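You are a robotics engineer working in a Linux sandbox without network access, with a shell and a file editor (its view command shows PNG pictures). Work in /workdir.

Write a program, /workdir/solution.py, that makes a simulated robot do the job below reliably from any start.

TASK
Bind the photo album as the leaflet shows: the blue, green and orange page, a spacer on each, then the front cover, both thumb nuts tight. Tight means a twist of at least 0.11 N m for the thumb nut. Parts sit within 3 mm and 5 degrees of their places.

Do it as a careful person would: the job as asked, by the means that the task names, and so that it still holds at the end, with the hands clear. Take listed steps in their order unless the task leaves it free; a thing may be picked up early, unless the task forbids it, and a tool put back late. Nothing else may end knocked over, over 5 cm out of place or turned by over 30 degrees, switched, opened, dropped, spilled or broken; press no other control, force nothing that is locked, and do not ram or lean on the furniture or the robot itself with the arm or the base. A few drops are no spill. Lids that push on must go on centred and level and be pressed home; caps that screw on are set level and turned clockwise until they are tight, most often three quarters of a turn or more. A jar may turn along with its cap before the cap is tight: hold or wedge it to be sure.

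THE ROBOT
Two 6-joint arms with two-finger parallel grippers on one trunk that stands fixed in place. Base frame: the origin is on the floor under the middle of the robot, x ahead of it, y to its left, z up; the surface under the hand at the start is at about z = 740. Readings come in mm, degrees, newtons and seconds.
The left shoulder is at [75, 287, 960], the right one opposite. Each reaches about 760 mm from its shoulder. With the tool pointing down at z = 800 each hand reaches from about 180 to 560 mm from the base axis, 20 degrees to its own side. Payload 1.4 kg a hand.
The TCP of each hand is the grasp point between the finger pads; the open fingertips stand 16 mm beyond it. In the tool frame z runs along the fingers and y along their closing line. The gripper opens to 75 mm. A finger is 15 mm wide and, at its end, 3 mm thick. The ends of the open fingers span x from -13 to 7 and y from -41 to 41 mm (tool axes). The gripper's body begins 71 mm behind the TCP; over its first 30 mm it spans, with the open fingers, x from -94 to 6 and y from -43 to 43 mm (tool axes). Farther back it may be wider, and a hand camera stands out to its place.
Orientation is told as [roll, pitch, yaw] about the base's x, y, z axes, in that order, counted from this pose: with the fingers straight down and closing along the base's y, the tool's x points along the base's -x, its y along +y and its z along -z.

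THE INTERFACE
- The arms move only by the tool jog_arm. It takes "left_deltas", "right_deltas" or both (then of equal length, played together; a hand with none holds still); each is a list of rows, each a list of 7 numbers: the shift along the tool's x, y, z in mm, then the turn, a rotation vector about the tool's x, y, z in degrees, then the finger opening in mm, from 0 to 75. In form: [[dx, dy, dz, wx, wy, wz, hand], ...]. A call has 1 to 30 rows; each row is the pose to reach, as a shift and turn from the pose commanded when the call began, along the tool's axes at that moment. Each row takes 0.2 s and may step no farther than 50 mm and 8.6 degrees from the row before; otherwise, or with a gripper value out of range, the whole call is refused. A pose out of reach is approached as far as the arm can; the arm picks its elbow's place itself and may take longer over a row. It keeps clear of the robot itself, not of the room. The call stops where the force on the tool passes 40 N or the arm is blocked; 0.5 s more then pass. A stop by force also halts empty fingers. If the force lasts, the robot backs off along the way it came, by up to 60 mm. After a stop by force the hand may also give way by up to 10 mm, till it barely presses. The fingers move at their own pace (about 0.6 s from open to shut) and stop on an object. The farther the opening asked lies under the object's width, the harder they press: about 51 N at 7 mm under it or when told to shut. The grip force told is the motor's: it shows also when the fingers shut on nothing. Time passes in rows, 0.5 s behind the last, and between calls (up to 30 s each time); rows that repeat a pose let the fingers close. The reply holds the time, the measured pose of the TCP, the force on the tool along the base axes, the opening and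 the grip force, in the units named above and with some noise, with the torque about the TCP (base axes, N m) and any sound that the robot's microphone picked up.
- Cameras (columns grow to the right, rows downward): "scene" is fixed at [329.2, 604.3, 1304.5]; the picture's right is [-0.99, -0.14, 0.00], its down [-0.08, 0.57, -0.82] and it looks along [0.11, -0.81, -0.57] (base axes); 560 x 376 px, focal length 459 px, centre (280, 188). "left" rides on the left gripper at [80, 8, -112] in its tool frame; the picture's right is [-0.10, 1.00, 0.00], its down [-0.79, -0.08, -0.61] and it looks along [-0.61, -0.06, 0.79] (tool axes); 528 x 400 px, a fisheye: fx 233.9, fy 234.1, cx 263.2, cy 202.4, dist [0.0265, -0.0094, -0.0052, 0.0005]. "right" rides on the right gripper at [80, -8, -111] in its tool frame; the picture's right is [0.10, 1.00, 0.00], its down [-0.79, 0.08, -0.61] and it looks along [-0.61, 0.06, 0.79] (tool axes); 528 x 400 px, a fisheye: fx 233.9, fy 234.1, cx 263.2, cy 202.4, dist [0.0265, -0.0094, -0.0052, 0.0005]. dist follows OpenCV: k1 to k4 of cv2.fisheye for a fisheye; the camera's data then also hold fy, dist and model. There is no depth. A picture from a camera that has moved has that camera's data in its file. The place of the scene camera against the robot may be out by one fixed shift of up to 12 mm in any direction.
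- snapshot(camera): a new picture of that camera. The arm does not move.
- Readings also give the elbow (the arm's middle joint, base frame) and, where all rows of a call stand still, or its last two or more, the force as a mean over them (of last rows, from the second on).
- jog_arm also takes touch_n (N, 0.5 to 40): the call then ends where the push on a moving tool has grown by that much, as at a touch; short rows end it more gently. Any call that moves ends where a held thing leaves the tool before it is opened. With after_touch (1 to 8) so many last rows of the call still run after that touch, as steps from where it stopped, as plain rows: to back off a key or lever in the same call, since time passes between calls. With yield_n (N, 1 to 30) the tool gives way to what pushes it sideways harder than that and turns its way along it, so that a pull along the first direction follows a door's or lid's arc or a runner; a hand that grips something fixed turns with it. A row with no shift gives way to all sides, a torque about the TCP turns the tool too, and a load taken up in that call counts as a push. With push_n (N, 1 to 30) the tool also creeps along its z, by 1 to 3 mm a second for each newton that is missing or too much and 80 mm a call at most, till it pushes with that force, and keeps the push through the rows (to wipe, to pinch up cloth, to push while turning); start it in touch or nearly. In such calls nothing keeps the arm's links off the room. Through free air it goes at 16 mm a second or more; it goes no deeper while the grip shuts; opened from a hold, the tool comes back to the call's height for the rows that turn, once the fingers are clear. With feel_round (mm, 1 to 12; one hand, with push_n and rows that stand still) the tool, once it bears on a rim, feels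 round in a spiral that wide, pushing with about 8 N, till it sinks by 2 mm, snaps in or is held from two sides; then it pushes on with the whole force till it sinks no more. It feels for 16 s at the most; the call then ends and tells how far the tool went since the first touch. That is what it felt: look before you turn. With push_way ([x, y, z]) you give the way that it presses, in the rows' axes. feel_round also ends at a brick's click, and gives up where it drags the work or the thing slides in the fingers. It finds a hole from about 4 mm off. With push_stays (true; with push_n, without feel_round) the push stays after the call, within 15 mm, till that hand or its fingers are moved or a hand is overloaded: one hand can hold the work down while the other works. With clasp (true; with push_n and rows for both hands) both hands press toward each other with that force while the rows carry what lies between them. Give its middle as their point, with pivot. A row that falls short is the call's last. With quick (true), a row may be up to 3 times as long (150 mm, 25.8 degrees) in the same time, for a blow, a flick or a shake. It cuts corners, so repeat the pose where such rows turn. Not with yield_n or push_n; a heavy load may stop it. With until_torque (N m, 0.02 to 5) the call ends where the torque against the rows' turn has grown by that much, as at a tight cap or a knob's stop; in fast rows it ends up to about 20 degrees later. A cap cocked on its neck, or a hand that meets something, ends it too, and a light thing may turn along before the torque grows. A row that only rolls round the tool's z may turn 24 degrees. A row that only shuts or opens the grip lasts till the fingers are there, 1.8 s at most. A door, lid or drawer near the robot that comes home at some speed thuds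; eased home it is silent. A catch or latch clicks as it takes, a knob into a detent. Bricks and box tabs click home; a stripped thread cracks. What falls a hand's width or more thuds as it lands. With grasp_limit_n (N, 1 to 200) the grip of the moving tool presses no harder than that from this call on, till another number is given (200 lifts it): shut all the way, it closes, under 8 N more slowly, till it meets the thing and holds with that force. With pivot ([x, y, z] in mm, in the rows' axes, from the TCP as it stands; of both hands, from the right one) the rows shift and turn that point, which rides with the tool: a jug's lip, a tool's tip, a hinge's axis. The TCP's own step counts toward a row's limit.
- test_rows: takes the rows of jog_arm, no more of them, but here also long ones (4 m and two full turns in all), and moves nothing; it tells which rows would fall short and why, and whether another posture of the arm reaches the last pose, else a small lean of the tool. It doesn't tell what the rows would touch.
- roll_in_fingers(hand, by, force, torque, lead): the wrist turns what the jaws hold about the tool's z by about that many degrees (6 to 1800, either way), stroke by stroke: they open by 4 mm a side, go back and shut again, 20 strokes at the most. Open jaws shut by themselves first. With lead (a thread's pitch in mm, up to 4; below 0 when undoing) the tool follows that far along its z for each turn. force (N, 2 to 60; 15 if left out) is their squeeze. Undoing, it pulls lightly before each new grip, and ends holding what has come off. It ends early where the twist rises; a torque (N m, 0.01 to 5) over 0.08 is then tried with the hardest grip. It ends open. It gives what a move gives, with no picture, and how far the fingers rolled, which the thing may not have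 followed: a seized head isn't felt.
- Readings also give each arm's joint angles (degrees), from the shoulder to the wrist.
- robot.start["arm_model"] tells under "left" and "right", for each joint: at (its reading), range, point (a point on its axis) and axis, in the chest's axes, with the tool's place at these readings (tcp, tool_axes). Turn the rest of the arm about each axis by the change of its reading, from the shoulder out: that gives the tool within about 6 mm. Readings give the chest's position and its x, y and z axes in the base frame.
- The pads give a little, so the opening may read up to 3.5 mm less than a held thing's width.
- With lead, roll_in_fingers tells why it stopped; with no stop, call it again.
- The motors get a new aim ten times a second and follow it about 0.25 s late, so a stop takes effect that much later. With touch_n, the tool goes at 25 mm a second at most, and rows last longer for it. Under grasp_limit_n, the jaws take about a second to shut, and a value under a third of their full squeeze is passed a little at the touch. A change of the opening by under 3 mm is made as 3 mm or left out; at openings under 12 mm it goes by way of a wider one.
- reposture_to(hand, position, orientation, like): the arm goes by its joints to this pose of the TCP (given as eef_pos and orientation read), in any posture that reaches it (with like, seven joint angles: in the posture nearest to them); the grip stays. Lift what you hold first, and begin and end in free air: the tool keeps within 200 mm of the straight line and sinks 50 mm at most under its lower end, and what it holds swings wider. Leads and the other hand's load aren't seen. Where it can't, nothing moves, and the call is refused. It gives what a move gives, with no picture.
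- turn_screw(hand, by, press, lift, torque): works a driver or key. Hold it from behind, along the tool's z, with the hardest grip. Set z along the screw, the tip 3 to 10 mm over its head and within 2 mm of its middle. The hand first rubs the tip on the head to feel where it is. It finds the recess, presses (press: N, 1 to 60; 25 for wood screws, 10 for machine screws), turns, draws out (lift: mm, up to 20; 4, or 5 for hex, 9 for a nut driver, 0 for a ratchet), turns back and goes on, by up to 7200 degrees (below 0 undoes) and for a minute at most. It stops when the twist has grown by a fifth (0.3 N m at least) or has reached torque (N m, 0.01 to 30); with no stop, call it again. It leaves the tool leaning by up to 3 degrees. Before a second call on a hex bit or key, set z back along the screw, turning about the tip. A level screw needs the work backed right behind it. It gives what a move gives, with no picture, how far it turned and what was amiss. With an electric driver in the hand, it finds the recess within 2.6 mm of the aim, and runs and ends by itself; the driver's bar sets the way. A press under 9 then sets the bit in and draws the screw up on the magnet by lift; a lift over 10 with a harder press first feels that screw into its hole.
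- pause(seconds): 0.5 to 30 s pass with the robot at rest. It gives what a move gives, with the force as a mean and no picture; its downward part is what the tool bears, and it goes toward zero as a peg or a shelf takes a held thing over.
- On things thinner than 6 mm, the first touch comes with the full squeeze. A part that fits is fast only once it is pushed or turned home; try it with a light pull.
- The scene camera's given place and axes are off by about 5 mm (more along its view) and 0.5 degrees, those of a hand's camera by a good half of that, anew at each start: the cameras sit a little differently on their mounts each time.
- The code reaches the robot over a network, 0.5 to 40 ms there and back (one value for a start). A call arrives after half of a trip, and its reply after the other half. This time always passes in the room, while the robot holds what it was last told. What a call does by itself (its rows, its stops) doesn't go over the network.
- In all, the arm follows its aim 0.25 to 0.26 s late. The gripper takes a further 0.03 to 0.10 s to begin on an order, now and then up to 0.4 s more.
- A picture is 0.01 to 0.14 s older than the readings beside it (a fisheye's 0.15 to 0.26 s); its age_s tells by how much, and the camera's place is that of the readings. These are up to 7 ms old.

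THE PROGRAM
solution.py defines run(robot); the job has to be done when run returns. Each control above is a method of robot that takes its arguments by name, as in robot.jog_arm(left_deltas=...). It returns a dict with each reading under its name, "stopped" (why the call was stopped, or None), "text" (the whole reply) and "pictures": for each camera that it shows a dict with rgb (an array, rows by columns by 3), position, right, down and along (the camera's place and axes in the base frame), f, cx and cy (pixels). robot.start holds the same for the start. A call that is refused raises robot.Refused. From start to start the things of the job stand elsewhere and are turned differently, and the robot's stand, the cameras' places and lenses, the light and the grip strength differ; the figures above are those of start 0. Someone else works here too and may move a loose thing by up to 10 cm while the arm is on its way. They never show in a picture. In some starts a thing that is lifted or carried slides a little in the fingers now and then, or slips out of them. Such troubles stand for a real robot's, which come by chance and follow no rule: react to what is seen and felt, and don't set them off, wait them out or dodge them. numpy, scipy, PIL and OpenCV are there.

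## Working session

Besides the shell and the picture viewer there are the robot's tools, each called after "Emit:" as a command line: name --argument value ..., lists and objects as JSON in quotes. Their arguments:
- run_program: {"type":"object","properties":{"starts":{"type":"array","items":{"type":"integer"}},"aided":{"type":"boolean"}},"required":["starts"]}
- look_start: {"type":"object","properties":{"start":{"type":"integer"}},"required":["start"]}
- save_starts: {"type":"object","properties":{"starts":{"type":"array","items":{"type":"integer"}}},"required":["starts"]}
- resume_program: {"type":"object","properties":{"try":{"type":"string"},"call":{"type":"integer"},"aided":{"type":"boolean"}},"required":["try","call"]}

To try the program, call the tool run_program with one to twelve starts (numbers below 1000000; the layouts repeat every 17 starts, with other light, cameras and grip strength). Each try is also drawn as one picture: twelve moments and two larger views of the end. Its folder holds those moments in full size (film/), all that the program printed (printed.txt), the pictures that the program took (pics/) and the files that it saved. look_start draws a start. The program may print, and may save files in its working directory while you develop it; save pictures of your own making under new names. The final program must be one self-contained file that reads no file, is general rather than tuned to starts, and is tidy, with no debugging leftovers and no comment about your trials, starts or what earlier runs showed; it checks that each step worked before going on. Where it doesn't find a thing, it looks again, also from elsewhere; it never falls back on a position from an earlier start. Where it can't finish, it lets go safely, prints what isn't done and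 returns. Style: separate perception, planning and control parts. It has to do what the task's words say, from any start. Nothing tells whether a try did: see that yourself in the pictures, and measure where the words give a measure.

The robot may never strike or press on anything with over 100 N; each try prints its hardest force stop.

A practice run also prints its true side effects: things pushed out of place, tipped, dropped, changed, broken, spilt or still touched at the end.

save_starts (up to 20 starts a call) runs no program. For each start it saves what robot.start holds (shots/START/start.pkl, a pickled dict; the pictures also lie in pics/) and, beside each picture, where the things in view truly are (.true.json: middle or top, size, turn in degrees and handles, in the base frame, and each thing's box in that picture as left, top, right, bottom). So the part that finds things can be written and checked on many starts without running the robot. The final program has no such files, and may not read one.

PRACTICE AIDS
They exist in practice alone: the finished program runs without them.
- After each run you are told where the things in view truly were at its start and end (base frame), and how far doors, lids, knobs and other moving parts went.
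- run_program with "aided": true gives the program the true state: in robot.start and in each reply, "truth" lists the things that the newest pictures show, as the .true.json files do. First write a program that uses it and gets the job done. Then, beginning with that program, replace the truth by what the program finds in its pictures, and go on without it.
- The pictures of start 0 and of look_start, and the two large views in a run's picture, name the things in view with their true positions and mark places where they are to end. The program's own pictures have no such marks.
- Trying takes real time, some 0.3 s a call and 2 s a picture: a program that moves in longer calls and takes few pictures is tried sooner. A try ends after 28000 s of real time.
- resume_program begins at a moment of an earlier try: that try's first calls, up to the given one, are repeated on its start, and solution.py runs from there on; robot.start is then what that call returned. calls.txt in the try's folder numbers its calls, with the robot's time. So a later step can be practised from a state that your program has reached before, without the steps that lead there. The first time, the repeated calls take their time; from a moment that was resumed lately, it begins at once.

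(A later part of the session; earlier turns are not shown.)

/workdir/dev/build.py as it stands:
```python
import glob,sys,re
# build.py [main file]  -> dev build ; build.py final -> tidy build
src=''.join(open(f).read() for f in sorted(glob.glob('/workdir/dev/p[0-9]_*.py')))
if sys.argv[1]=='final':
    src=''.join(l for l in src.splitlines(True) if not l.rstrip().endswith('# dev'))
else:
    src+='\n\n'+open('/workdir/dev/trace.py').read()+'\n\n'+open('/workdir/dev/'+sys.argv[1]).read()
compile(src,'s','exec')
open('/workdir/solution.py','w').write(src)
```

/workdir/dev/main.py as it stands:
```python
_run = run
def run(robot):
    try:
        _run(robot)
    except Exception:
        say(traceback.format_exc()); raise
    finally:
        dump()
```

```bash
cd /workdir/dev; cat p7_job.py; cat x9.py; cat sumr.sh
```

```text
# ======================================================================
# Control: the job
# ======================================================================

class Job:
    ATTEMPTS = 10
    ATTEMPTS = 6  # dev
    VIEW_HEIGHT = 170.0
    TWIST = 0.2  # N m; well over what counts as tight, since the reading is coarse

    def __init__(self, robot):
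        self.robot = robot
        self.arms = [Arm(robot, 'left'), Arm(robot, 'right')]
        self.scene = Scene()
        self.tried, self.searches = {name: [] for name in ALBUM}, dict.fromkeys(KIT, 0)
        self.turned = {'nut1': 0.0, 'nut2': 0.0}

    # ---- the order of work

    def steps(self):
        """(what is to be done, the method that tries it once and tells whether it is done, its subject)"""
        steps = [('find the kit', self.find_kit, None)]
        steps += [(f'calibrate the {arm.side} hand', self.calibrate, arm) for arm in self.arms]
        for name in ALBUM:
            steps.append((f'put on {name}', self.put_on, name))
            if kind_of(name) == 'nut':
                steps.append((f'tighten {name}', self.tighten, name))
        return steps + [('try nut1 once more', self.tighten, 'nut1')]

    def run(self, steps):
        while steps and self.persist(*steps[0]):
            steps.pop(0)
            checkpoint(self, len(steps))  # dev
        for arm in sorted(self.arms, key=lambda arm: arm is not self.arm):
            try:
                arm.park()
            except Trouble as trouble:
                print(f'Could not park: {trouble}')
        print('Not done: ' + ', '.join(step[0] for step in steps) if steps else 'The album is bound.')

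    def persist(self, what, method, subject):
        for _ in range(self.ATTEMPTS):
            say('=====', what)  # dev
            try:
                if method(subject):
                    return True
            except Trouble as trouble:
                print(f'Trying to {what}: {trouble}')
                self.let_go()
        return False

    def let_go(self):
        """Frees the working hand and lifts it clear; a part in mid-air is put down first."""
        arm, scene = self.arm, self.scene
        try:
            arm.set_grip(arm.grip)
            scene.follow(arm)
            if scene.held and arm.opening > 6 and not scene.on_posts(scene.held):
                arm.rise()
                self.put_down(nearest_rest(arm, scene), guided=False)
        except Trouble as trouble:
            print(f'Putting down: {trouble}')
        if scene.held:
            scene.follow(arm)
            scene.unsure.add(scene.held)
            scene.held = None
        try:
            arm.set_grip(min(75.0, max(arm.grip, arm.opening + 12)))
            arm.rise()
        except Trouble as trouble:
            print(f'Letting go: {trouble}')

    # ---- looking

    def use(self, arm):
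        for other in self.arms:
            if other is not arm:
                other.park()
        self.arm = arm
        return arm

    def view(self, arms, point, height):
        arm, tool = plan_view(arms, point, height)
        self.use(arm).grip = 75.0
        arm.move(raised(arm.pose), raised(tool), tool)

    def look(self, name=None, spread=LYING, posts=False):
        """Takes a picture, which has to bear out the part named and any large one that is held."""
        scene = self.scene
        if scene.held and self.arm.opening < 6:
            raise Trouble(f'{scene.held} has left the fingers')
        spreads = {} if name is None else {name: spread}
        needed = [*spreads] + ([scene.held] if scene.held and kind_of(scene.held) != 'nut' else [])
        if posts:
            spreads['back'] = BETWEEN_BLOCKS
            needed += ['back'] if scene.held and not scene.stacked else []
        for missing in scene.update(self.arm.picture(), self.arm, spreads, needed).intersection(needed):
            scene.unsure.add(missing)
            raise Trouble(f'{missing} is not where it should be')

    def find_kit(self, _):
        """Places the board by the pictures of the start, or else by new ones."""
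        boards = {}
        for arm in self.arms:
            picture = Picture(self.robot.start['pictures'][arm.side])
            arm.gripper.mask(picture, arm.opening, margin=8)
            board = find_board(picture, picture.told_pose, self.scene.layout())
            if board is not None:
                boards[arm] = board
        if not boards:
            return self.find_board()
        mean = np.mean([(*board[:2, 3], MAT_Z, yaw_of(board)) for board in boards.values()], axis=0)
        self.scene.place_board(flat_pose(*mean))
        for arm, board in boards.items():
            arm.bias.learn(arm.joints, flat_pose(*mean) @ inverse(board) @ arm.camera, arm.gripper.mount)
        return True

    def find_board(self):
        for point in ((430, 0), (400, -160), (400, 160), (520, 0)):
            self.view(self.arms, point, 220.0)
            board = find_board(self.arm.picture(), self.arm.camera, self.scene.layout())
            if board is not None:
                self.scene.place_board(board)
                self.scene.unsure = set(self.scene.poses) - {'board', *self.scene.stacked}
                return True
        raise Trouble('the board is not in view')

    def calibrate(self, arm):
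        """Surveys the kit with a hand's camera, and measures how that camera sits by the fingers in its pictures."""
        scene = self.scene
        self.make_sure('board')
        self.view([arm], scene.poses['back'][:3, 3] + (50, 0, 0), self.VIEW_HEIGHT)
        scene.unsure &= scene.update(arm.picture(), arm, dict.fromkeys(scene.unsure, LYING), sought=True)
        self.view([arm], scene.poses['back'][:3, 3], 75.0)
        views = []
        for opening in (75.0, 40.0, 20.0):
            arm.set_grip(opening)
            views.append((arm.picture(), arm.opening))
        share = arm.gripper.calibrate(views)
        say('calibration', share, difference(arm.gripper.mount, arm.gripper.told_mount))  # dev
        if share < 0.4:
            arm.gripper.mount = arm.gripper.told_mount
            raise Trouble('the fingers do not show clearly')
        self.look()
        return True

    def make_sure(self, name):
        """Seeks a thing from several sides, unless its place is known."""
        scene = self.scene
        if name not in scene.unsure:
            return
        if name == 'board':
            self.find_board()
            return
        self.searches[name] += 1
        for point in search_points(scene, name, self.searches[name] - 1):
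            try:
                self.view(self.arms, point, self.VIEW_HEIGHT - 30)
            except Trouble as trouble:
                print(f'Looking for {name}: {trouble}')
                continue
            picture = self.arm.picture()
            scene.update(picture, self.arm, {})
            if scene.seek(picture, self.arm.camera, name):
                return
        raise Trouble(f'{name} is nowhere in view')

    # ---- moving the parts

    def put_on(self, name):
        scene = self.scene
        for thing in ('board', 'back', name):
            self.make_sure(thing)
        if not scene.in_place(name):
            carry, direct = plan_carry(self.arms, scene, name, self.tried[name])
            self.tried[name].append(carry)
            say('carry', carry.arm.side, carry.cost, 'direct' if direct else 'relay', carry.end[:3, 3], yaw_of(carry.end), 'lean', tilt_of(carry.grasp), 'heading', heading_of(scene.poses[name] @ carry.grasp), heading_of(carry.end @ carry.grasp))  # dev
            self.use(carry.arm)
            self.take(name, carry.grasp)
            if not direct:
                self.put_down(carry.end)
                self.tried[name].clear()
                return False
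            self.thread(inverse(scene.goal(name)) @ carry.end)
        if scene.in_place(name) and kind_of(name) != 'nut':
            scene.stacked.append(name)
        return scene.in_place(name)

    def reach_for(self, name, tool):
        """Brings the open fingers round a part, by sight: first to above the pose that `tool` gives, then down."""
        arm, spread = self.arm, self.scene.spread_at_rest(name)
        via = [raised(arm.pose), raised(tool())]
        for above, tolerance in ((25.0, 4.5), (0.0, 1.5)):
            for _ in range(4):
                arm.settle(shifted(tool(), z=above), via)
                self.look(name, spread)
                via, miss = (), difference(arm.pose, shifted(tool(), z=above))
                say('grasp miss', miss)  # dev
                if np.abs(miss[:3]).max() < tolerance:
                    break
            else:
                raise Trouble(f'the fingers do not get round {name}')

    def take(self, name, grasp):
        arm, scene, kind = self.arm, self.scene, kind_of(name)
        width = HANDLES[kind].width
        cramped = hindered(Relief(scene.without(name)), kind, scene.poses[name] @ grasp, FINGER_ROOM)
        arm.grip = width + (LEAST_ROOM if cramped and not scene.on_posts(name) else FINGER_ROOM)
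        self.reach_for(name, lambda: scene.poses[name] @ grasp)
        arm.set_grip(0.0)
        say('closed', arm.opening)  # dev
        if not width - 5 < arm.opening < width + 1.5:
            scene.unsure.add(name)
            raise Trouble(f'the grip on {name} is {arm.opening:.0f} mm wide')
        self.look(None if kind == 'nut' else name, scene.spread_at_rest(name))
        scene.hold(name, arm)

    def holding(self, pose):
        """The tool's pose that brings the held part to a pose."""
        return pose @ inverse(self.scene.in_hand)

    def bring_over(self, pose):
        """Carries the held part, level and high over all else, and comes down to a pose in free air."""
        arm, scene, tool = self.arm, self.scene, self.holding(pose)
        arm.rise()
        scene.follow(arm)
        here = scene.poses[scene.held]
        level = raised(self.holding(flat_pose(*here[:3, 3], yaw_of(here))))
        start = level if tilt_of(here) > 8 and arm.bias.strain(level) < np.inf else raised(arm.pose)
        arm.settle(tool, via=[start, raised(tool)])

    def release(self, pose, spread):
        """Opens the fingers, lifts the hand, and looks whether the part lies at the pose."""
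        arm, scene, name = self.arm, self.scene, self.scene.held
        arm.set_grip(HANDLES[kind_of(name)].width + 14)
        scene.held, scene.poses[name] = None, pose
        arm.rise()
        self.look(name, spread, posts=spread is THREADED)

    def put_down(self, place, guided=True):
        self.bring_over(shifted(place, z=8))
        if guided:
            self.look()
        self.arm.sink(self.holding(shifted(place, z=-1)))
        self.release(place, LYING)

    def thread(self, way_round):
        """Puts the held part on the posts, slides it home and lets go; a nut gets its first quarter turn."""
        arm, scene, name = self.arm, self.scene, self.scene.held

        def target(height):
            return shifted(scene.goal(name) @ way_round, z=height)

        if not scene.on_posts(name):
            self.start_on_posts(target, POST_TOP - ALBUM[name][2])
        if kind_of(name) == 'nut':
            arm.move(*[self.holding(target(3.0) @ flat_pose(0, 0, 0, -turned)) for turned in range(15, 91, 15)])
            self.turned[name] = 0.0
            self.release(target(4.0), THREADED)
        else:
            self.slide_down(target)
            self.release(target(0.0), THREADED)
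        say('placed', hole_misses(kind_of(name), scene.poses[name], scene.goal(name)).ravel())  # dev

    def start_on_posts(self, target, tips):
        """Sets the held part's holes over the posts' tips by sight, and lowers it on to them."""
        arm, scene, name = self.arm, self.scene, self.scene.held
        for reach in (2.5, 3.0, 3.5):
            self.bring_over(shifted(target(tips + 10), *step_aside(scene, kind_of(name), self.holding(target(0)))))
            self.look(posts=True)
            for _ in range(4):
                arm.settle(self.holding(target(tips + 3)))
                self.look()
                misses = hole_misses(kind_of(name), scene.poses[name], target(tips))
                say('holes', misses.ravel(), 'slid', difference(scene.in_hand, scene.as_gripped))  # dev
                if np.linalg.norm(misses[:, :2], axis=1).max() < 0.8:
                    break
            if kind_of(name) == 'nut' and scene.slid:
                raise Trouble(f'{name} has slid in the fingers')
            arm.sink(self.holding(target(tips - 5)), pace=1.0)
            self.look()
            say('in', hole_misses(kind_of(name), scene.poses[name], target(tips)).ravel())  # dev
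            if not scene.on_posts(name):
                self.wiggle(target(tips - 4), reach)
                self.look()
                say('in after wiggle', hole_misses(kind_of(name), scene.poses[name], target(tips)).ravel())  # dev
            if scene.on_posts(name):
                return
        raise Trouble(f'{name} does not go on')

    def slide_down(self, target):
        """Lowers the held part along the posts in short steps, and works it loose where it catches."""
        arm, scene, name = self.arm, self.scene, self.scene.held
        catches = 0
        while scene.height(name) > 1.2:
            wanted = max(-1.5, scene.height(name) - 12)
            arm.sink(self.holding(target(wanted)))
            scene.follow(arm)
            if wanted < 0 or scene.height(name) > wanted + 3.5:
                self.look()
            say('down', wanted, hole_misses(kind_of(name), scene.poses[name], target(0)).ravel(), arm.force)  # dev
            if scene.height(name) > max(1.2, wanted + 3.5):
                catches += 1
                if catches > 5:
                    raise Trouble(f'{name} sticks on the posts')
                self.wiggle(target(max(-2.0, scene.height(name) - 4)), 2.5 + 0.5 * catches)
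                self.look()
                say('CAUGHT', catches, hole_misses(kind_of(name), scene.poses[name], target(0)).ravel())  # dev

    def wiggle(self, pose, reach):
        """Moves the held part to and fro about a pose that lies a little deeper than it has got."""
        phases = np.linspace(0, 4 * np.pi, 25)
        steps = [(reach * np.sin(a), reach * np.sin(1.5 * a), 0, 0, 0, 0.4 * reach * np.sin(2.5 * a)) for a in phases]
        self.arm.send(self.arm.aims_for([self.holding(nudged(pose, np.array(step))) for step in steps]))

    # ---- tightening

    def tighten(self, name):
        scene = self.scene
        for thing in ('board', 'back', name):
            self.make_sure(thing)
        if not scene.on_posts(name):
            self.put_on(name)
            return False
        turning = plan_turning(self.arms, scene.goal(name))
        say('turning', turning.arm.side, turning.lean, turning.first, turning.last)  # dev
        arm = self.use(turning.arm)
        arm.grip = HANDLES['nut'].width + FINGER_ROOM
        self.reach_for(name, lambda: turning.tool(turning.first))
        tight = self.screw(name, turning)
        arm.set_grip(HANDLES['nut'].width + 12)
        arm.rise()
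        scene.poses[name] = shifted(scene.goal(name), z=max(0.0, 1 - self.turned[name] / NUT_RUN) * 4)
        self.look(name, THREADED)
        say('nut', tight, self.turned[name], hole_misses('nut', scene.poses[name], scene.goal(name)).ravel())  # dev
        return tight and (scene.height(name) < 2.0 or self.turned[name] > 0.8 * NUT_RUN)

    def screw(self, name, turning):
        """Runs a nut down with quick strokes, and pulls it up slowly once it resists; tells if it got tight."""
        arm, width = self.arm, HANDLES['nut'].width
        resists = True
        for _ in range(40):
            if not resists:
                stroke = turning.arc(turning.first, turning.last, 18)
                resists = arm.swing(stroke, 0.0, expected='torque', until_torque=0.12)
                say('stroke', resists, heading_of(arm.pose), arm.opening, arm.twist, truth_of('nut'))  # dev
            elif self.pull_up(turning):
                return True
            else:
                resists = False
            self.turned[name] += turning.first - heading_of(arm.pose)
            if not width - 5 < arm.opening < width + 1.5:
                raise Trouble('the fingers have lost the nut')
            arm.swing(turning.arc(heading_of(arm.pose), turning.first, 22), width + 10)
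        return False

    def pull_up(self, turning):
        """Turns a nut in small steps till the twist, less that of the empty hand, is enough or shows it loose."""
        arm, idle, twists = self.arm, [], []
        for heading in (turning.first - 6, turning.first - 12):
            arm.move(turning.tool(heading))
            idle.append(arm.twist)
        arm.set_grip(0.0)
        for heading in np.arange(turning.first - 20, turning.last, -8):
            arm.move(turning.tool(heading))
            twists.append(arm.twist - np.mean(idle))
            if len(twists) > 1 and min(twists[-2:]) > self.TWIST - 0.04 and np.mean(twists[-2:]) > self.TWIST:
                say('tight', np.array(idle), np.array(twists))  # dev
                return True
            if len(twists) > 4 and np.mean(twists[-3:]) < 0.06:
                break
        say('loose', np.array(idle), np.array(twists))  # dev
        return False


def run(robot):
    job = Job(robot)
    job.run(job.steps())
import random
def _go(robot):
    job=Job(robot)
    rng=random.Random(int(robot.start['pictures']['left']['rgb'].astype(float).sum()))
    todo={name:rng.random() for name in rng.sample(list(ALBUM),3)}; early={n:rng.random()<0.5 for n in todo}
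    say('drops planned',todo)
    plain=Arm.send
    def send(arm,aims,*a,**k):
        scene=job.scene; name=scene.held
        if name in todo and len(aims)>=3 and not a and not k:
            z=[arm.bias.true_pose(j)[2,3] for j in aims]
            if max(z)>TRAVEL_Z-6 and len(aims)>(6 if early[name] else 12):
                n=int((todo.pop(name)*0.6+0.4 if early[name] else todo.pop(name))*(len(aims)-3)); n=min(n,27)
                command=inverse(arm.chain.forward(arm.aim))
                steps=[command@arm.chain.forward(x) for x in aims[:n+2]]
                rows=[[*map(float,np.r_[s[:3,3],rotvec_of(s)]),0.0 if i<n else HANDLES[kind_of(name)].width+4] for i,s in enumerate(steps)]
                reply=robot.jog_arm(**{arm.side+'_deltas':rows}); arm.note(reply); arm.aim=aims[n+1]; trace('jog',arm,reply,rows=len(rows))
                scene.follow(arm); say('DROPPED',name,scene.poses[name][:3,3]); LOG.append(dict(tag='drop',call=CALLS[0],name=name,pose=scene.poses[name]))
                plain(arm,[arm.aim]*2); plain(arm,[arm.aim]*2)
                raise Trouble('dropped on purpose')
        return plain(arm,aims,*a,**k)
    Arm.send=send
    job.run(job.steps())
def run(robot):
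    try:
        _go(robot)
    except Exception:
        say(traceback.format_exc()); raise
    finally:
        dump()
#!/bin/bash
# sumr.sh RUN : the program's messages per start
for d in /workdir/runs/$1_*; do echo "## $(basename $d) caught=$(grep -c CAUGHT $d/detail.txt) wig=$(grep -c 'after wiggle' $d/detail.txt) slid=$(grep -c SLID $d/detail.txt)"; grep 'PRINT\|Traceback\|Error' $d/detail.txt | sed 's/ [0-9]*s\] PRINT/]/; s/Trying to //; s/dropped on purpose/DROP/' | cut -c1-${2:-110} | tr '\n' ';'; echo; done
```

```bash
cd /workdir/dev; mkdir -p old/v21; cp p*.py old/v21/; python build.py main.py; wc -l /workdir/solution.py
```

```text
1915 /workdir/solution.py
```

Emit:
run_program --starts '[300,301,302,303,304,305,306,307,308,309,310,311]'

```text
start 300: the program ran to its end; ended at 784 s after 367 calls; force stops 0; side effects: none; picture: runs/022_start300/film.png
truly, at the start (base frame, mm): album page middle [512.0, -20.0, 762.0], turned -90.0 degrees; album spacer middle [364.0, -155.0, 753.0], turned -90.0 degrees; album page middle [512.0, 185.0, 762.0], turned -90.0 degrees; album spacer middle [364.0, -205.0, 753.0], turned -90.0 degrees; album page middle [362.0, 185.0, 762.0], turned -90.0 degrees; album spacer middle [364.0, -255.0, 753.0], turned -90.0 degrees; front cover middle [512.0, -210.0, 763.0], turned -90.0 degrees; thumb nut middle [314.0, -332.0, 755.0], turned -165.0 degrees; thumb nut middle [403.0, -328.0, 755.0], turned -172.0 degrees; back cover middle [364.0, -20.0, 775.0], turned -90.0 degrees; photo album project board middle [434.0, -30.0, 748.0], turned -90.0 degrees; photo album leaflet middle [735.0, -22.0, 873.0], turned -89.0 degrees; yellow rainbow t-shirt middle [544.0, -549.0, 773.0],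 its own corners (two of the hem, then the upper outer ends) [[478.0, -552.0, 741.0], [534.0, -554.0, 741.0], [572.0, -648.0, 741.0], [486.0, -471.0, 746.0]], the middle of its top edge [627.0, -555.0, 742.0], 20% lying open
truly, at the end (base frame, mm): album page middle [365.0, -21.0, 759.0], turned -91.0 degrees; album spacer middle [365.0, 43.0, 760.0], turned -91.0 degrees; album page middle [365.0, -21.0, 771.0], turned -91.0 degrees; album spacer middle [366.0, 43.0, 772.0], turned -91.0 degrees; album page middle [364.0, -21.0, 783.0], turned -91.0 degrees; front cover middle [366.0, -20.0, 796.0], turned -89.0 degrees; thumb nut middle [332.0, 44.0, 799.0], turned -179.0 degrees; thumb nut middle [398.0, 43.0, 799.0], turned 166.0 degrees; yellow rainbow t-shirt middle [544.0, -549.0, 773.0], its own corners (two of the hem, then the upper outer ends) [[478.0, -552.0, 741.0], [534.0, -554.0, 741.0], [572.0, -648.0, 741.0], [486.0, -471.0, 746.0]], the middle of its top edge [627.0, -555.0, 742.0], 20% lying open; back cover middle [364.0, -20.0, 775.0], turned -91.0 degrees; photo album project board middle [434.0, -30.0, 748.0], turned -90.0 degrees
[47 80s] Trying to put on spacer1: spacer1 is not where it should be
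[367 784s] The album is bound.

start 301: the program ran to its end; ended at 887 s after 395 calls; force stops 0; side effects: none; picture: runs/022_start301/film.png
truly, at the start (base frame, mm): album page middle [562.0, -20.0, 762.0], turned -90.0 degrees; album spacer middle [414.0, -155.0, 753.0], turned -90.0 degrees; album page middle [562.0, 185.0, 762.0], turned -90.0 degrees; album spacer middle [414.0, -205.0, 753.0], turned -90.0 degrees; album page middle [412.0, 185.0, 762.0], turned -90.0 degrees; album spacer middle [414.0, -255.0, 753.0], turned -90.0 degrees; front cover middle [562.0, -210.0, 763.0], turned -90.0 degrees; thumb nut middle [379.0, -315.0, 755.0], turned -90.0 degrees; thumb nut middle [439.0, -315.0, 755.0], turned -90.0 degrees; back cover middle [414.0, -20.0, 775.0], turned -90.0 degrees; photo album project board middle [484.0, -30.0, 748.0], turned -90.0 degrees
truly, at the end (base frame, mm): album page middle [414.0, -21.0, 759.0], turned -91.0 degrees; album spacer middle [415.0, 43.0, 760.0], turned -90.0 degrees; album page middle [416.0, -20.0, 771.0], turned -90.0 degrees; album spacer middle [415.0, 43.0, 772.0], turned -91.0 degrees; album page middle [415.0, -21.0, 783.0], turned -91.0 degrees; front cover middle [415.0, -20.0, 796.0], turned -90.0 degrees; thumb nut middle [382.0, 44.0, 799.0], turned -107.0 degrees; thumb nut middle [448.0, 43.0, 799.0], turned -104.0 degrees; yellow rainbow t-shirt middle [594.0, -549.0, 773.0], its own corners (two of the hem, then the upper outer ends) [[528.0, -552.0, 741.0], [584.0, -554.0, 741.0], [622.0, -648.0, 741.0], [536.0, -471.0, 746.0]], the middle of its top edge [677.0, -555.0, 742.0], 20% lying open
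[102 233s] Trying to put on spacer2: spacer2 is not where it should be
[395 887s] The album is bound.

start 302: the program ran to its end; ended at 749 s after 356 calls; force stops 0; side effects: none; picture: runs/022_start302/film.png
truly, at the start (base frame, mm): album page middle [462.0, 80.0, 762.0], turned -90.0 degrees; album spacer middle [314.0, -55.0, 753.0], turned -90.0 degrees; album page middle [462.0, 285.0, 762.0], turned -90.0 degrees; album spacer middle [314.0, -105.0, 753.0], turned -90.0 degrees; album page middle [312.0, 285.0, 762.0], turned -90.0 degrees; album spacer middle [314.0, -155.0, 753.0], turned -90.0 degrees; front cover middle [462.0, -110.0, 763.0], turned -90.0 degrees; thumb nut middle [302.0, -211.0, 755.0], turned 33.0 degrees; thumb nut middle [339.0, -215.0, 755.0], turned -90.0 degrees; back cover middle [314.0, 80.0, 775.0], turned -90.0 degrees; photo album project board middle [384.0, 70.0, 748.0], turned -90.0 degrees; photo album leaflet middle [663.0, 108.0, 873.0], turned -86.0 degrees; yellow rainbow t-shirt middle [494.0, -449.0, 773.0], its own corners (two of the hem, then the upper outer ends) [[428.0, -452.0, 741.0], [484.0, -454.0, 741.0], [522.0, -547.0, 741.0], [436.0, -371.0, 746.0]], the middle of its top edge [577.0, -455.0, 742.0], 20% lying open
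truly, at the end (base frame, mm): album page middle [314.0, 79.0, 759.0], turned -90.0 degrees; album spacer middle [315.0, 143.0, 760.0], turned -90.0 degrees; album page middle [314.0, 79.0, 771.0], turned -91.0 degrees; album spacer middle [315.0, 143.0, 772.0], turned -90.0 degrees; album page middle [314.0, 79.0, 783.0], turned -91.0 degrees; front cover middle [314.0, 80.0, 796.0], turned -91.0 degrees; thumb nut middle [282.0, 144.0, 799.0], turned 73.0 degrees; thumb nut middle [348.0, 143.0, 799.0], turned -135.0 degrees; yellow rainbow t-shirt middle [494.0, -449.0, 773.0], its own corners (two of the hem, then the upper outer ends) [[428.0, -452.0, 741.0], [484.0, -454.0, 741.0], [522.0, -547.0, 741.0], [436.0, -371.0, 746.0]], the middle of its top edge [577.0, -455.0, 742.0], 20% lying open; back cover middle [314.0, 80.0, 775.0], turned -91.0 degrees; photo album project board middle [384.0, 70.0, 748.0], turned -90.0 degrees
[356 749s] The album is bound.

start 303: the program ran to its end; ended at 885 s after 410 calls; force stops 0; side effects: none; picture: runs/022_start303/film.png
truly, at the start (base frame, mm): album page middle [462.0, 30.0, 762.0], turned -90.0 degrees; album spacer middle [314.0, -105.0, 753.0], turned -90.0 degrees; album page middle [462.0, 235.0, 762.0], turned -90.0 degrees; album spacer middle [314.0, -155.0, 753.0], turned -90.0 degrees; album page middle [312.0, 235.0, 762.0], turned -90.0 degrees; album spacer middle [314.0, -205.0, 753.0], turned -90.0 degrees; front cover middle [473.0, -173.0, 763.0], turned 65.0 degrees; thumb nut middle [279.0, -265.0, 755.0], turned -90.0 degrees; thumb nut middle [339.0, -265.0, 755.0], turned -90.0 degrees; back cover middle [314.0, 30.0, 775.0], turned -90.0 degrees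; photo album project board middle [384.0, 20.0, 748.0], turned -90.0 degrees; photo album leaflet middle [671.0, 47.0, 873.0], turned -90.0 degrees
truly, at the end (base frame, mm): album page middle [315.0, 29.0, 759.0], turned -90.0 degrees; album spacer middle [315.0, 93.0, 760.0], turned -90.0 degrees; album page middle [315.0, 29.0, 771.0], turned -90.0 degrees; album spacer middle [315.0, 94.0, 772.0], turned -90.0 degrees; album page middle [315.0, 30.0, 783.0], turned -90.0 degrees; front cover middle [316.0, 30.0, 796.0], turned -90.0 degrees; thumb nut middle [282.0, 94.0, 799.0], turned -9.0 degrees; thumb nut middle [348.0, 94.0, 799.0], turned -78.0 degrees; yellow rainbow t-shirt middle [494.0, -499.0, 773.0], its own corners (two of the hem, then the upper outer ends) [[428.0, -502.0, 741.0], [484.0, -504.0, 741.0], [522.0, -597.0, 741.0], [437.0, -421.0, 746.0]], the middle of its top edge [577.0, -505.0, 742.0], 20% lying open; back cover middle [314.0, 30.0, 775.0], turned -91.0 degrees; photo album project board middle [384.0, 20.0, 748.0], turned -90.0 degrees
[410 885s] The album is bound.

start 304: the program ran to its end; ended at 906 s after 418 calls; force stops 0; side effects: none; picture: runs/022_start304/film.png
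truly, at the start (base frame, mm): album page middle [512.0, 80.0, 762.0], turned -90.0 degrees; album spacer middle [364.0, -55.0, 753.0], turned -90.0 degrees; album page middle [512.0, 285.0, 762.0], turned -90.0 degrees; album spacer middle [364.0, -105.0, 753.0], turned -90.0 degrees; album page middle [362.0, 285.0, 762.0], turned -90.0 degrees; album spacer middle [364.0, -155.0, 753.0], turned -90.0 degrees; front cover middle [512.0, -110.0, 763.0], turned -90.0 degrees; thumb nut middle [319.0, -220.0, 755.0], turned -90.0 degrees; thumb nut middle [389.0, -215.0, 755.0], turned -90.0 degrees; back cover middle [364.0, 80.0, 775.0], turned -90.0 degrees; photo album project board middle [434.0, 70.0, 748.0], turned -90.0 degrees; photo album leaflet middle [706.0, 27.0, 873.0], turned -88.0 degrees
truly, at the end (base frame, mm): album page middle [365.0, 80.0, 759.0], turned -91.0 degrees; album spacer middle [365.0, 144.0, 760.0], turned -91.0 degrees; album page middle [364.0, 80.0, 771.0], turned -91.0 degrees; album spacer middle [366.0, 144.0, 772.0], turned -91.0 degrees; album page middle [364.0, 80.0, 783.0], turned -91.0 degrees; front cover middle [364.0, 80.0, 796.0], turned -91.0 degrees; thumb nut middle [332.0, 145.0, 799.0], turned -146.0 degrees; thumb nut middle [398.0, 144.0, 799.0], turned -124.0 degrees; yellow rainbow t-shirt middle [544.0, -449.0, 773.0], its own corners (two of the hem, then the upper outer ends) [[478.0, -452.0, 741.0], [534.0, -454.0, 741.0], [572.0, -547.0, 741.0], [487.0, -371.0, 746.0]], the middle of its top edge [627.0, -455.0, 742.0], 20% lying open; back cover middle [364.0, 80.0, 775.0], turned -91.0 degrees; photo album project board middle [434.0, 70.0, 748.0], turned -90.0 degrees
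[49 90s] Trying to put on spacer1: spacer1 is not where it should be
[418 906s] The album is bound.

start 305: the program ran to its end; ended at 781 s after 364 calls; force stops 0; side effects: none; picture: runs/022_start305/film.png
truly, at the start (base frame, mm): album page middle [462.0, 30.0, 762.0], turned -90.0 degrees; album spacer middle [314.0, -105.0, 753.0], turned -90.0 degrees; album page middle [462.0, 235.0, 762.0], turned -90.0 degrees; album spacer middle [314.0, -155.0, 753.0], turned -90.0 degrees; album page middle [312.0, 235.0, 762.0], turned -90.0 degrees; album spacer middle [314.0, -205.0, 753.0], turned -90.0 degrees; front cover middle [462.0, -160.0, 763.0], turned -90.0 degrees; thumb nut middle [296.0, -275.0, 755.0], turned -67.0 degrees; thumb nut middle [339.0, -265.0, 755.0], turned -90.0 degrees; back cover middle [314.0, 30.0, 775.0], turned -90.0 degrees; photo album project board middle [384.0, 20.0, 748.0], turned -90.0 degrees; photo album leaflet middle [655.0, 68.0, 873.0], turned -89.0 degrees
truly, at the end (base frame, mm): album page middle [314.0, 30.0, 759.0], turned -91.0 degrees; album spacer middle [315.0, 94.0, 760.0], turned -91.0 degrees; album page middle [314.0, 30.0, 771.0], turned -91.0 degrees; album spacer middle [315.0, 94.0, 772.0], turned -91.0 degrees; album page middle [313.0, 30.0, 783.0], turned -91.0 degrees; front cover middle [313.0, 30.0, 796.0], turned -92.0 degrees; thumb nut middle [282.0, 95.0, 799.0], turned -60.0 degrees; thumb nut middle [348.0, 94.0, 799.0], turned -92.0 degrees; yellow rainbow t-shirt middle [494.0, -499.0, 773.0], its own corners (two of the hem, then the upper outer ends) [[428.0, -502.0, 741.0], [484.0, -504.0, 741.0], [522.0, -597.0, 741.0], [437.0, -421.0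, 746.0]], the middle of its top edge [577.0, -505.0, 742.0], 20% lying open; back cover middle [314.0, 30.0, 775.0], turned -91.0 degrees
[364 781s] The album is bound.

start 306: the program ran to its end; ended at 834 s after 372 calls; force stops 0; side effects: none; picture: runs/022_start306/film.png
truly, at the start (base frame, mm): album page middle [562.0, -70.0, 762.0], turned -90.0 degrees; album spacer middle [414.0, -205.0, 753.0], turned -90.0 degrees; album page middle [562.0, 135.0, 762.0], turned -90.0 degrees; album spacer middle [414.0, -255.0, 753.0], turned -90.0 degrees; album page middle [412.0, 135.0, 762.0], turned -90.0 degrees; album spacer middle [414.0, -305.0, 753.0], turned -90.0 degrees; front cover middle [562.0, -260.0, 763.0], turned -90.0 degrees; thumb nut middle [379.0, -365.0, 755.0], turned -90.0 degrees; thumb nut middle [439.0, -365.0, 755.0], turned -90.0 degrees; back cover middle [414.0, -70.0, 775.0], turned -90.0 degrees; photo album project board middle [484.0, -80.0, 748.0], turned -90.0 degrees; yellow rainbow t-shirt middle [594.0, -599.0, 773.0], its own corners (two of the hem, then the upper outer ends) [[528.0, -602.0, 741.0], [584.0, -604.0, 741.0], [622.0, -698.0, 741.0], [536.0, -521.0, 746.0]], the middle of its top edge [677.0, -605.0, 742.0], 20% lying open
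truly, at the end (base frame, mm): album page middle [414.0, -70.0, 759.0], turned -91.0 degrees; album spacer middle [416.0, -6.0, 760.0], turned -91.0 degrees; album page middle [414.0, -70.0, 771.0], turned -91.0 degrees; album spacer middle [415.0, -6.0, 772.0], turned -91.0 degrees; album page middle [414.0, -70.0, 783.0], turned -91.0 degrees; album spacer middle [415.0, -5.0, 784.0], turned -91.0 degrees; front cover middle [414.0, -70.0, 796.0], turned -91.0 degrees; thumb nut middle [382.0, -6.0, 799.0], turned -100.0 degrees; thumb nut middle [448.0, -6.0, 799.0], turned -103.0 degrees; back cover middle [414.0, -70.0, 775.0], turned -91.0 degrees; yellow rainbow t-shirt middle [594.0, -599.0, 773.0], its own corners (two of the hem, then the upper outer ends) [[528.0, -602.0, 741.0], [584.0, -604.0, 741.0], [622.0, -698.0, 741.0], [536.0, -521.0, 746.0]], the middle of its top edge [677.0, -605.0, 742.0], 20% lying open; photo album project board middle [484.0, -80.0, 748.0], turned -90.0 degrees
[24 40s] Trying to put on blue: blue is not where it should be
[372 834s] The album is bound.

start 307: the program ran to its end; ended at 767 s after 359 calls; force stops 0; side effects: none; picture: runs/022_start307/film.png
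truly, at the start (base frame, mm): album page middle [512.0, 30.0, 762.0], turned -90.0 degrees; album spacer middle [364.0, -105.0, 753.0], turned -90.0 degrees; album page middle [512.0, 235.0, 762.0], turned -90.0 degrees; album spacer middle [364.0, -155.0, 753.0], turned -90.0 degrees; album page middle [362.0, 235.0, 762.0], turned -90.0 degrees; album spacer middle [364.0, -205.0, 753.0], turned -90.0 degrees; front cover middle [512.0, -160.0, 763.0], turned -90.0 degrees; thumb nut middle [329.0, -265.0, 755.0], turned -90.0 degrees; thumb nut middle [389.0, -265.0, 755.0], turned -90.0 degrees; back cover middle [364.0, 30.0, 775.0], turned -90.0 degrees; photo album project board middle [434.0, 20.0, 748.0], turned -90.0 degrees
truly, at the end (base frame, mm): album page middle [364.0, 30.0, 759.0], turned -91.0 degrees; album spacer middle [366.0, 94.0, 760.0], turned -91.0 degrees; album page middle [364.0, 30.0, 771.0], turned -91.0 degrees; album spacer middle [366.0, 94.0, 772.0], turned -91.0 degrees; album page middle [364.0, 30.0, 783.0], turned -91.0 degrees; album spacer middle [365.0, 94.0, 784.0], turned -91.0 degrees; front cover middle [364.0, 30.0, 796.0], turned -91.0 degrees; thumb nut middle [332.0, 94.0, 799.0], turned -75.0 degrees; thumb nut middle [398.0, 93.0, 799.0], turned -135.0 degrees; yellow rainbow t-shirt middle [544.0, -499.0, 773.0], its own corners (two of the hem, then the upper outer ends) [[478.0, -502.0, 741.0], [534.0, -504.0, 741.0], [572.0, -598.0, 741.0], [486.0, -421.0, 746.0]], the middle of its top edge [627.0, -505.0, 742.0], 20% lying open; back cover middle [364.0, 30.0, 775.0], turned -91.0 degrees
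[359 766s] The album is bound.

start 308: the program ran to its end; ended at 751 s after 353 calls; force stops 0; side effects: none; picture: runs/022_start308/film.png
truly, at the start (base frame, mm): album page middle [462.0, -20.0, 762.0], turned -90.0 degrees; album spacer middle [314.0, -155.0, 753.0], turned -90.0 degrees; album page middle [462.0, 185.0, 762.0], turned -90.0 degrees; album spacer middle [314.0, -205.0, 753.0], turned -90.0 degrees; album page middle [312.0, 185.0, 762.0], turned -90.0 degrees; album spacer middle [314.0, -255.0, 753.0], turned -90.0 degrees; front cover middle [462.0, -210.0, 763.0], turned -90.0 degrees; thumb nut middle [279.0, -315.0, 755.0], turned -90.0 degrees; thumb nut middle [339.0, -315.0, 755.0], turned -90.0 degrees; back cover middle [314.0, -20.0, 775.0], turned -90.0 degrees; photo album project board middle [384.0, -30.0, 748.0], turned -90.0 degrees; photo album leaflet middle [669.0, -125.0, 873.0], turned -90.0 degrees
truly, at the end (base frame, mm): album page middle [314.0, -21.0, 759.0], turned -91.0 degrees; album spacer middle [316.0, 44.0, 760.0], turned -91.0 degrees; album page middle [315.0, -21.0, 771.0], turned -90.0 degrees; album spacer middle [316.0, 43.0, 772.0], turned -91.0 degrees; album page middle [315.0, -21.0, 783.0], turned -91.0 degrees; front cover middle [315.0, -21.0, 796.0], turned -90.0 degrees; thumb nut middle [282.0, 44.0, 799.0], turned -108.0 degrees; thumb nut middle [348.0, 43.0, 799.0], turned -89.0 degrees; yellow rainbow t-shirt middle [494.0, -549.0, 773.0], its own corners (two of the hem, then the upper outer ends) [[428.0, -552.0, 741.0], [484.0, -554.0, 741.0], [522.0, -647.0, 741.0], [436.0, -471.0, 746.0]], the middle of its top edge [577.0, -555.0, 742.0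], 20% lying open; back cover middle [314.0, -20.0, 775.0], turned -91.0 degrees; photo album project board middle [384.0, -30.0, 748.0], turned -90.0 degrees
[147 283s] Trying to put on spacer3: spacer3 is not where it should be
[353 751s] The album is bound.

start 309: the program ran to its end; ended at 904 s after 419 calls; force stops 0; side effects: none; picture: runs/022_start309/film.png
truly, at the start (base frame, mm): album page middle [562.0, 80.0, 762.0], turned -90.0 degrees; album spacer middle [414.0, -55.0, 753.0], turned -90.0 degrees; album page middle [562.0, 285.0, 762.0], turned -90.0 degrees; album spacer middle [414.0, -105.0, 753.0], turned -90.0 degrees; album page middle [412.0, 285.0, 762.0], turned -90.0 degrees; album spacer middle [414.0, -155.0, 753.0], turned -90.0 degrees; front cover middle [562.0, -110.0, 763.0], turned -90.0 degrees; thumb nut middle [379.0, -215.0, 755.0], turned -90.0 degrees; thumb nut middle [454.0, -198.0, 755.0], turned 169.0 degrees; back cover middle [414.0, 80.0, 775.0], turned -90.0 degrees; photo album project board middle [484.0, 70.0, 748.0], turned -90.0 degrees; yellow rainbow t-shirt middle [594.0, -449.0, 773.0], its own corners (two of the hem, then the upper outer ends) [[528.0, -452.0, 741.0], [584.0, -454.0, 741.0], [622.0, -547.0, 741.0], [537.0, -371.0, 746.0]], the middle of its top edge [677.0, -455.0, 742.0], 20% lying open
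truly, at the end (base frame, mm): album page middle [414.0, 80.0, 759.0], turned -91.0 degrees; album spacer middle [415.0, 144.0, 760.0], turned -91.0 degrees; album page middle [414.0, 80.0, 771.0], turned -91.0 degrees; album spacer middle [415.0, 144.0, 772.0], turned -91.0 degrees; album page middle [414.0, 80.0, 783.0], turned -91.0 degrees; album spacer middle [415.0, 144.0, 784.0], turned -91.0 degrees; front cover middle [414.0, 80.0, 796.0], turned -91.0 degrees; thumb nut middle [382.0, 144.0, 799.0], turned -144.0 degrees; thumb nut middle [448.0, 144.0, 799.0], turned 123.0 degrees; yellow rainbow t-shirt middle [594.0, -449.0, 773.0], its own corners (two of the hem, then the upper outer ends) [[528.0, -452.0, 741.0], [584.0, -454.0, 741.0], [622.0, -547.0, 741.0], [537.0, -371.0, 746.0]], the middle of its top edge [677.0, -455.0, 742.0], 20% lying open; back cover middle [414.0, 80.0, 775.0], turned -91.0 degrees; photo album project board middle [484.0, 70.0, 748.0], turned -90.0 degrees
[419 904s] The album is bound.

start 310: the program ran to its end; ended at 765 s after 351 calls; force stops 0; side effects: none; picture: runs/022_start310/film.png
truly, at the start (base frame, mm): album page middle [512.0, -20.0, 762.0], turned -90.0 degrees; album spacer middle [364.0, -155.0, 753.0], turned -90.0 degrees; album page middle [512.0, 185.0, 762.0], turned -90.0 degrees; album spacer middle [364.0, -205.0, 753.0], turned -90.0 degrees; album page middle [362.0, 185.0, 762.0], turned -90.0 degrees; album spacer middle [364.0, -255.0, 753.0], turned -90.0 degrees; front cover middle [512.0, -210.0, 763.0], turned -90.0 degrees; thumb nut middle [329.0, -315.0, 755.0], turned -90.0 degrees; thumb nut middle [380.0, -324.0, 755.0], turned 73.0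 degrees; back cover middle [364.0, -20.0, 775.0], turned -90.0 degrees; photo album project board middle [434.0, -30.0, 748.0], turned -90.0 degrees; photo album leaflet middle [708.0, 21.0, 873.0], turned -88.0 degrees
truly, at the end (base frame, mm): album page middle [365.0, -20.0, 759.0], turned -90.0 degrees; album spacer middle [365.0, 44.0, 760.0], turned -90.0 degrees; album page middle [365.0, -20.0, 771.0], turned -90.0 degrees; album spacer middle [365.0, 44.0, 772.0], turned -90.0 degrees; album page middle [365.0, -21.0, 783.0], turned -90.0 degrees; front cover middle [365.0, -20.0, 796.0], turned -90.0 degrees; thumb nut middle [332.0, 44.0, 799.0], turned -125.0 degrees; thumb nut middle [398.0, 43.0, 799.0], turned 60.0 degrees; yellow rainbow t-shirt middle [544.0, -549.0, 773.0], its own corners (two of the hem, then the upper outer ends) [[478.0, -552.0, 741.0], [534.0, -554.0, 741.0], [572.0, -648.0, 741.0], [486.0, -471.0, 746.0]], the middle of its top edge [627.0, -555.0, 742.0], 20% lying open; back cover middle [364.0, -20.0, 775.0], turned -91.0 degrees
[186 382s] Trying to put on nut1: nut1 is not where it should be
[351 765s] The album is bound.

start 311: the program ran to its end; ended at 831 s after 371 calls; force stops 0; side effects: none; picture: runs/022_start311/film.png
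truly, at the start (base frame, mm): album page middle [562.0, -70.0, 762.0], turned -90.0 degrees; album spacer middle [414.0, -205.0, 753.0], turned -90.0 degrees; album page middle [562.0, 135.0, 762.0], turned -90.0 degrees; album spacer middle [414.0, -255.0, 753.0], turned -90.0 degrees; album page middle [412.0, 135.0, 762.0], turned -90.0 degrees; album spacer middle [414.0, -305.0, 753.0], turned -90.0 degrees; front cover middle [562.0, -260.0, 763.0], turned -90.0 degrees; thumb nut middle [379.0, -365.0, 755.0], turned -90.0 degrees; thumb nut middle [439.0, -365.0, 755.0], turned -90.0 degrees; back cover middle [414.0, -70.0, 775.0], turned -90.0 degrees; photo album project board middle [484.0, -80.0, 748.0], turned -90.0 degrees
truly, at the end (base frame, mm): album page middle [415.0, -70.0, 759.0], turned -91.0 degrees; album spacer middle [416.0, -6.0, 760.0], turned -91.0 degrees; album page middle [415.0, -70.0, 771.0], turned -91.0 degrees; album spacer middle [416.0, -6.0, 772.0], turned -91.0 degrees; album page middle [415.0, -70.0, 783.0], turned -91.0 degrees; album spacer middle [416.0, -5.0, 784.0], turned -91.0 degrees; front cover middle [415.0, -70.0, 796.0], turned -90.0 degrees; thumb nut middle [382.0, -5.0, 799.0], turned -106.0 degrees; thumb nut middle [448.0, -6.0, 799.0], turned -93.0 degrees; back cover middle [414.0, -70.0, 775.0], turned -91.0 degrees; yellow rainbow t-shirt middle [594.0, -599.0, 773.0], its own corners (two of the hem, then the upper outer ends) [[528.0, -602.0, 741.0], [584.0, -604.0, 741.0], [622.0, -698.0, 741.0], [536.0, -521.0, 746.0]], the middle of its top edge [677.0, -605.0, 742.0], 20% lying open; photo album project board middle [484.0, -80.0, 748.0], turned -90.0 degrees
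[371 831s] The album is bound.
```

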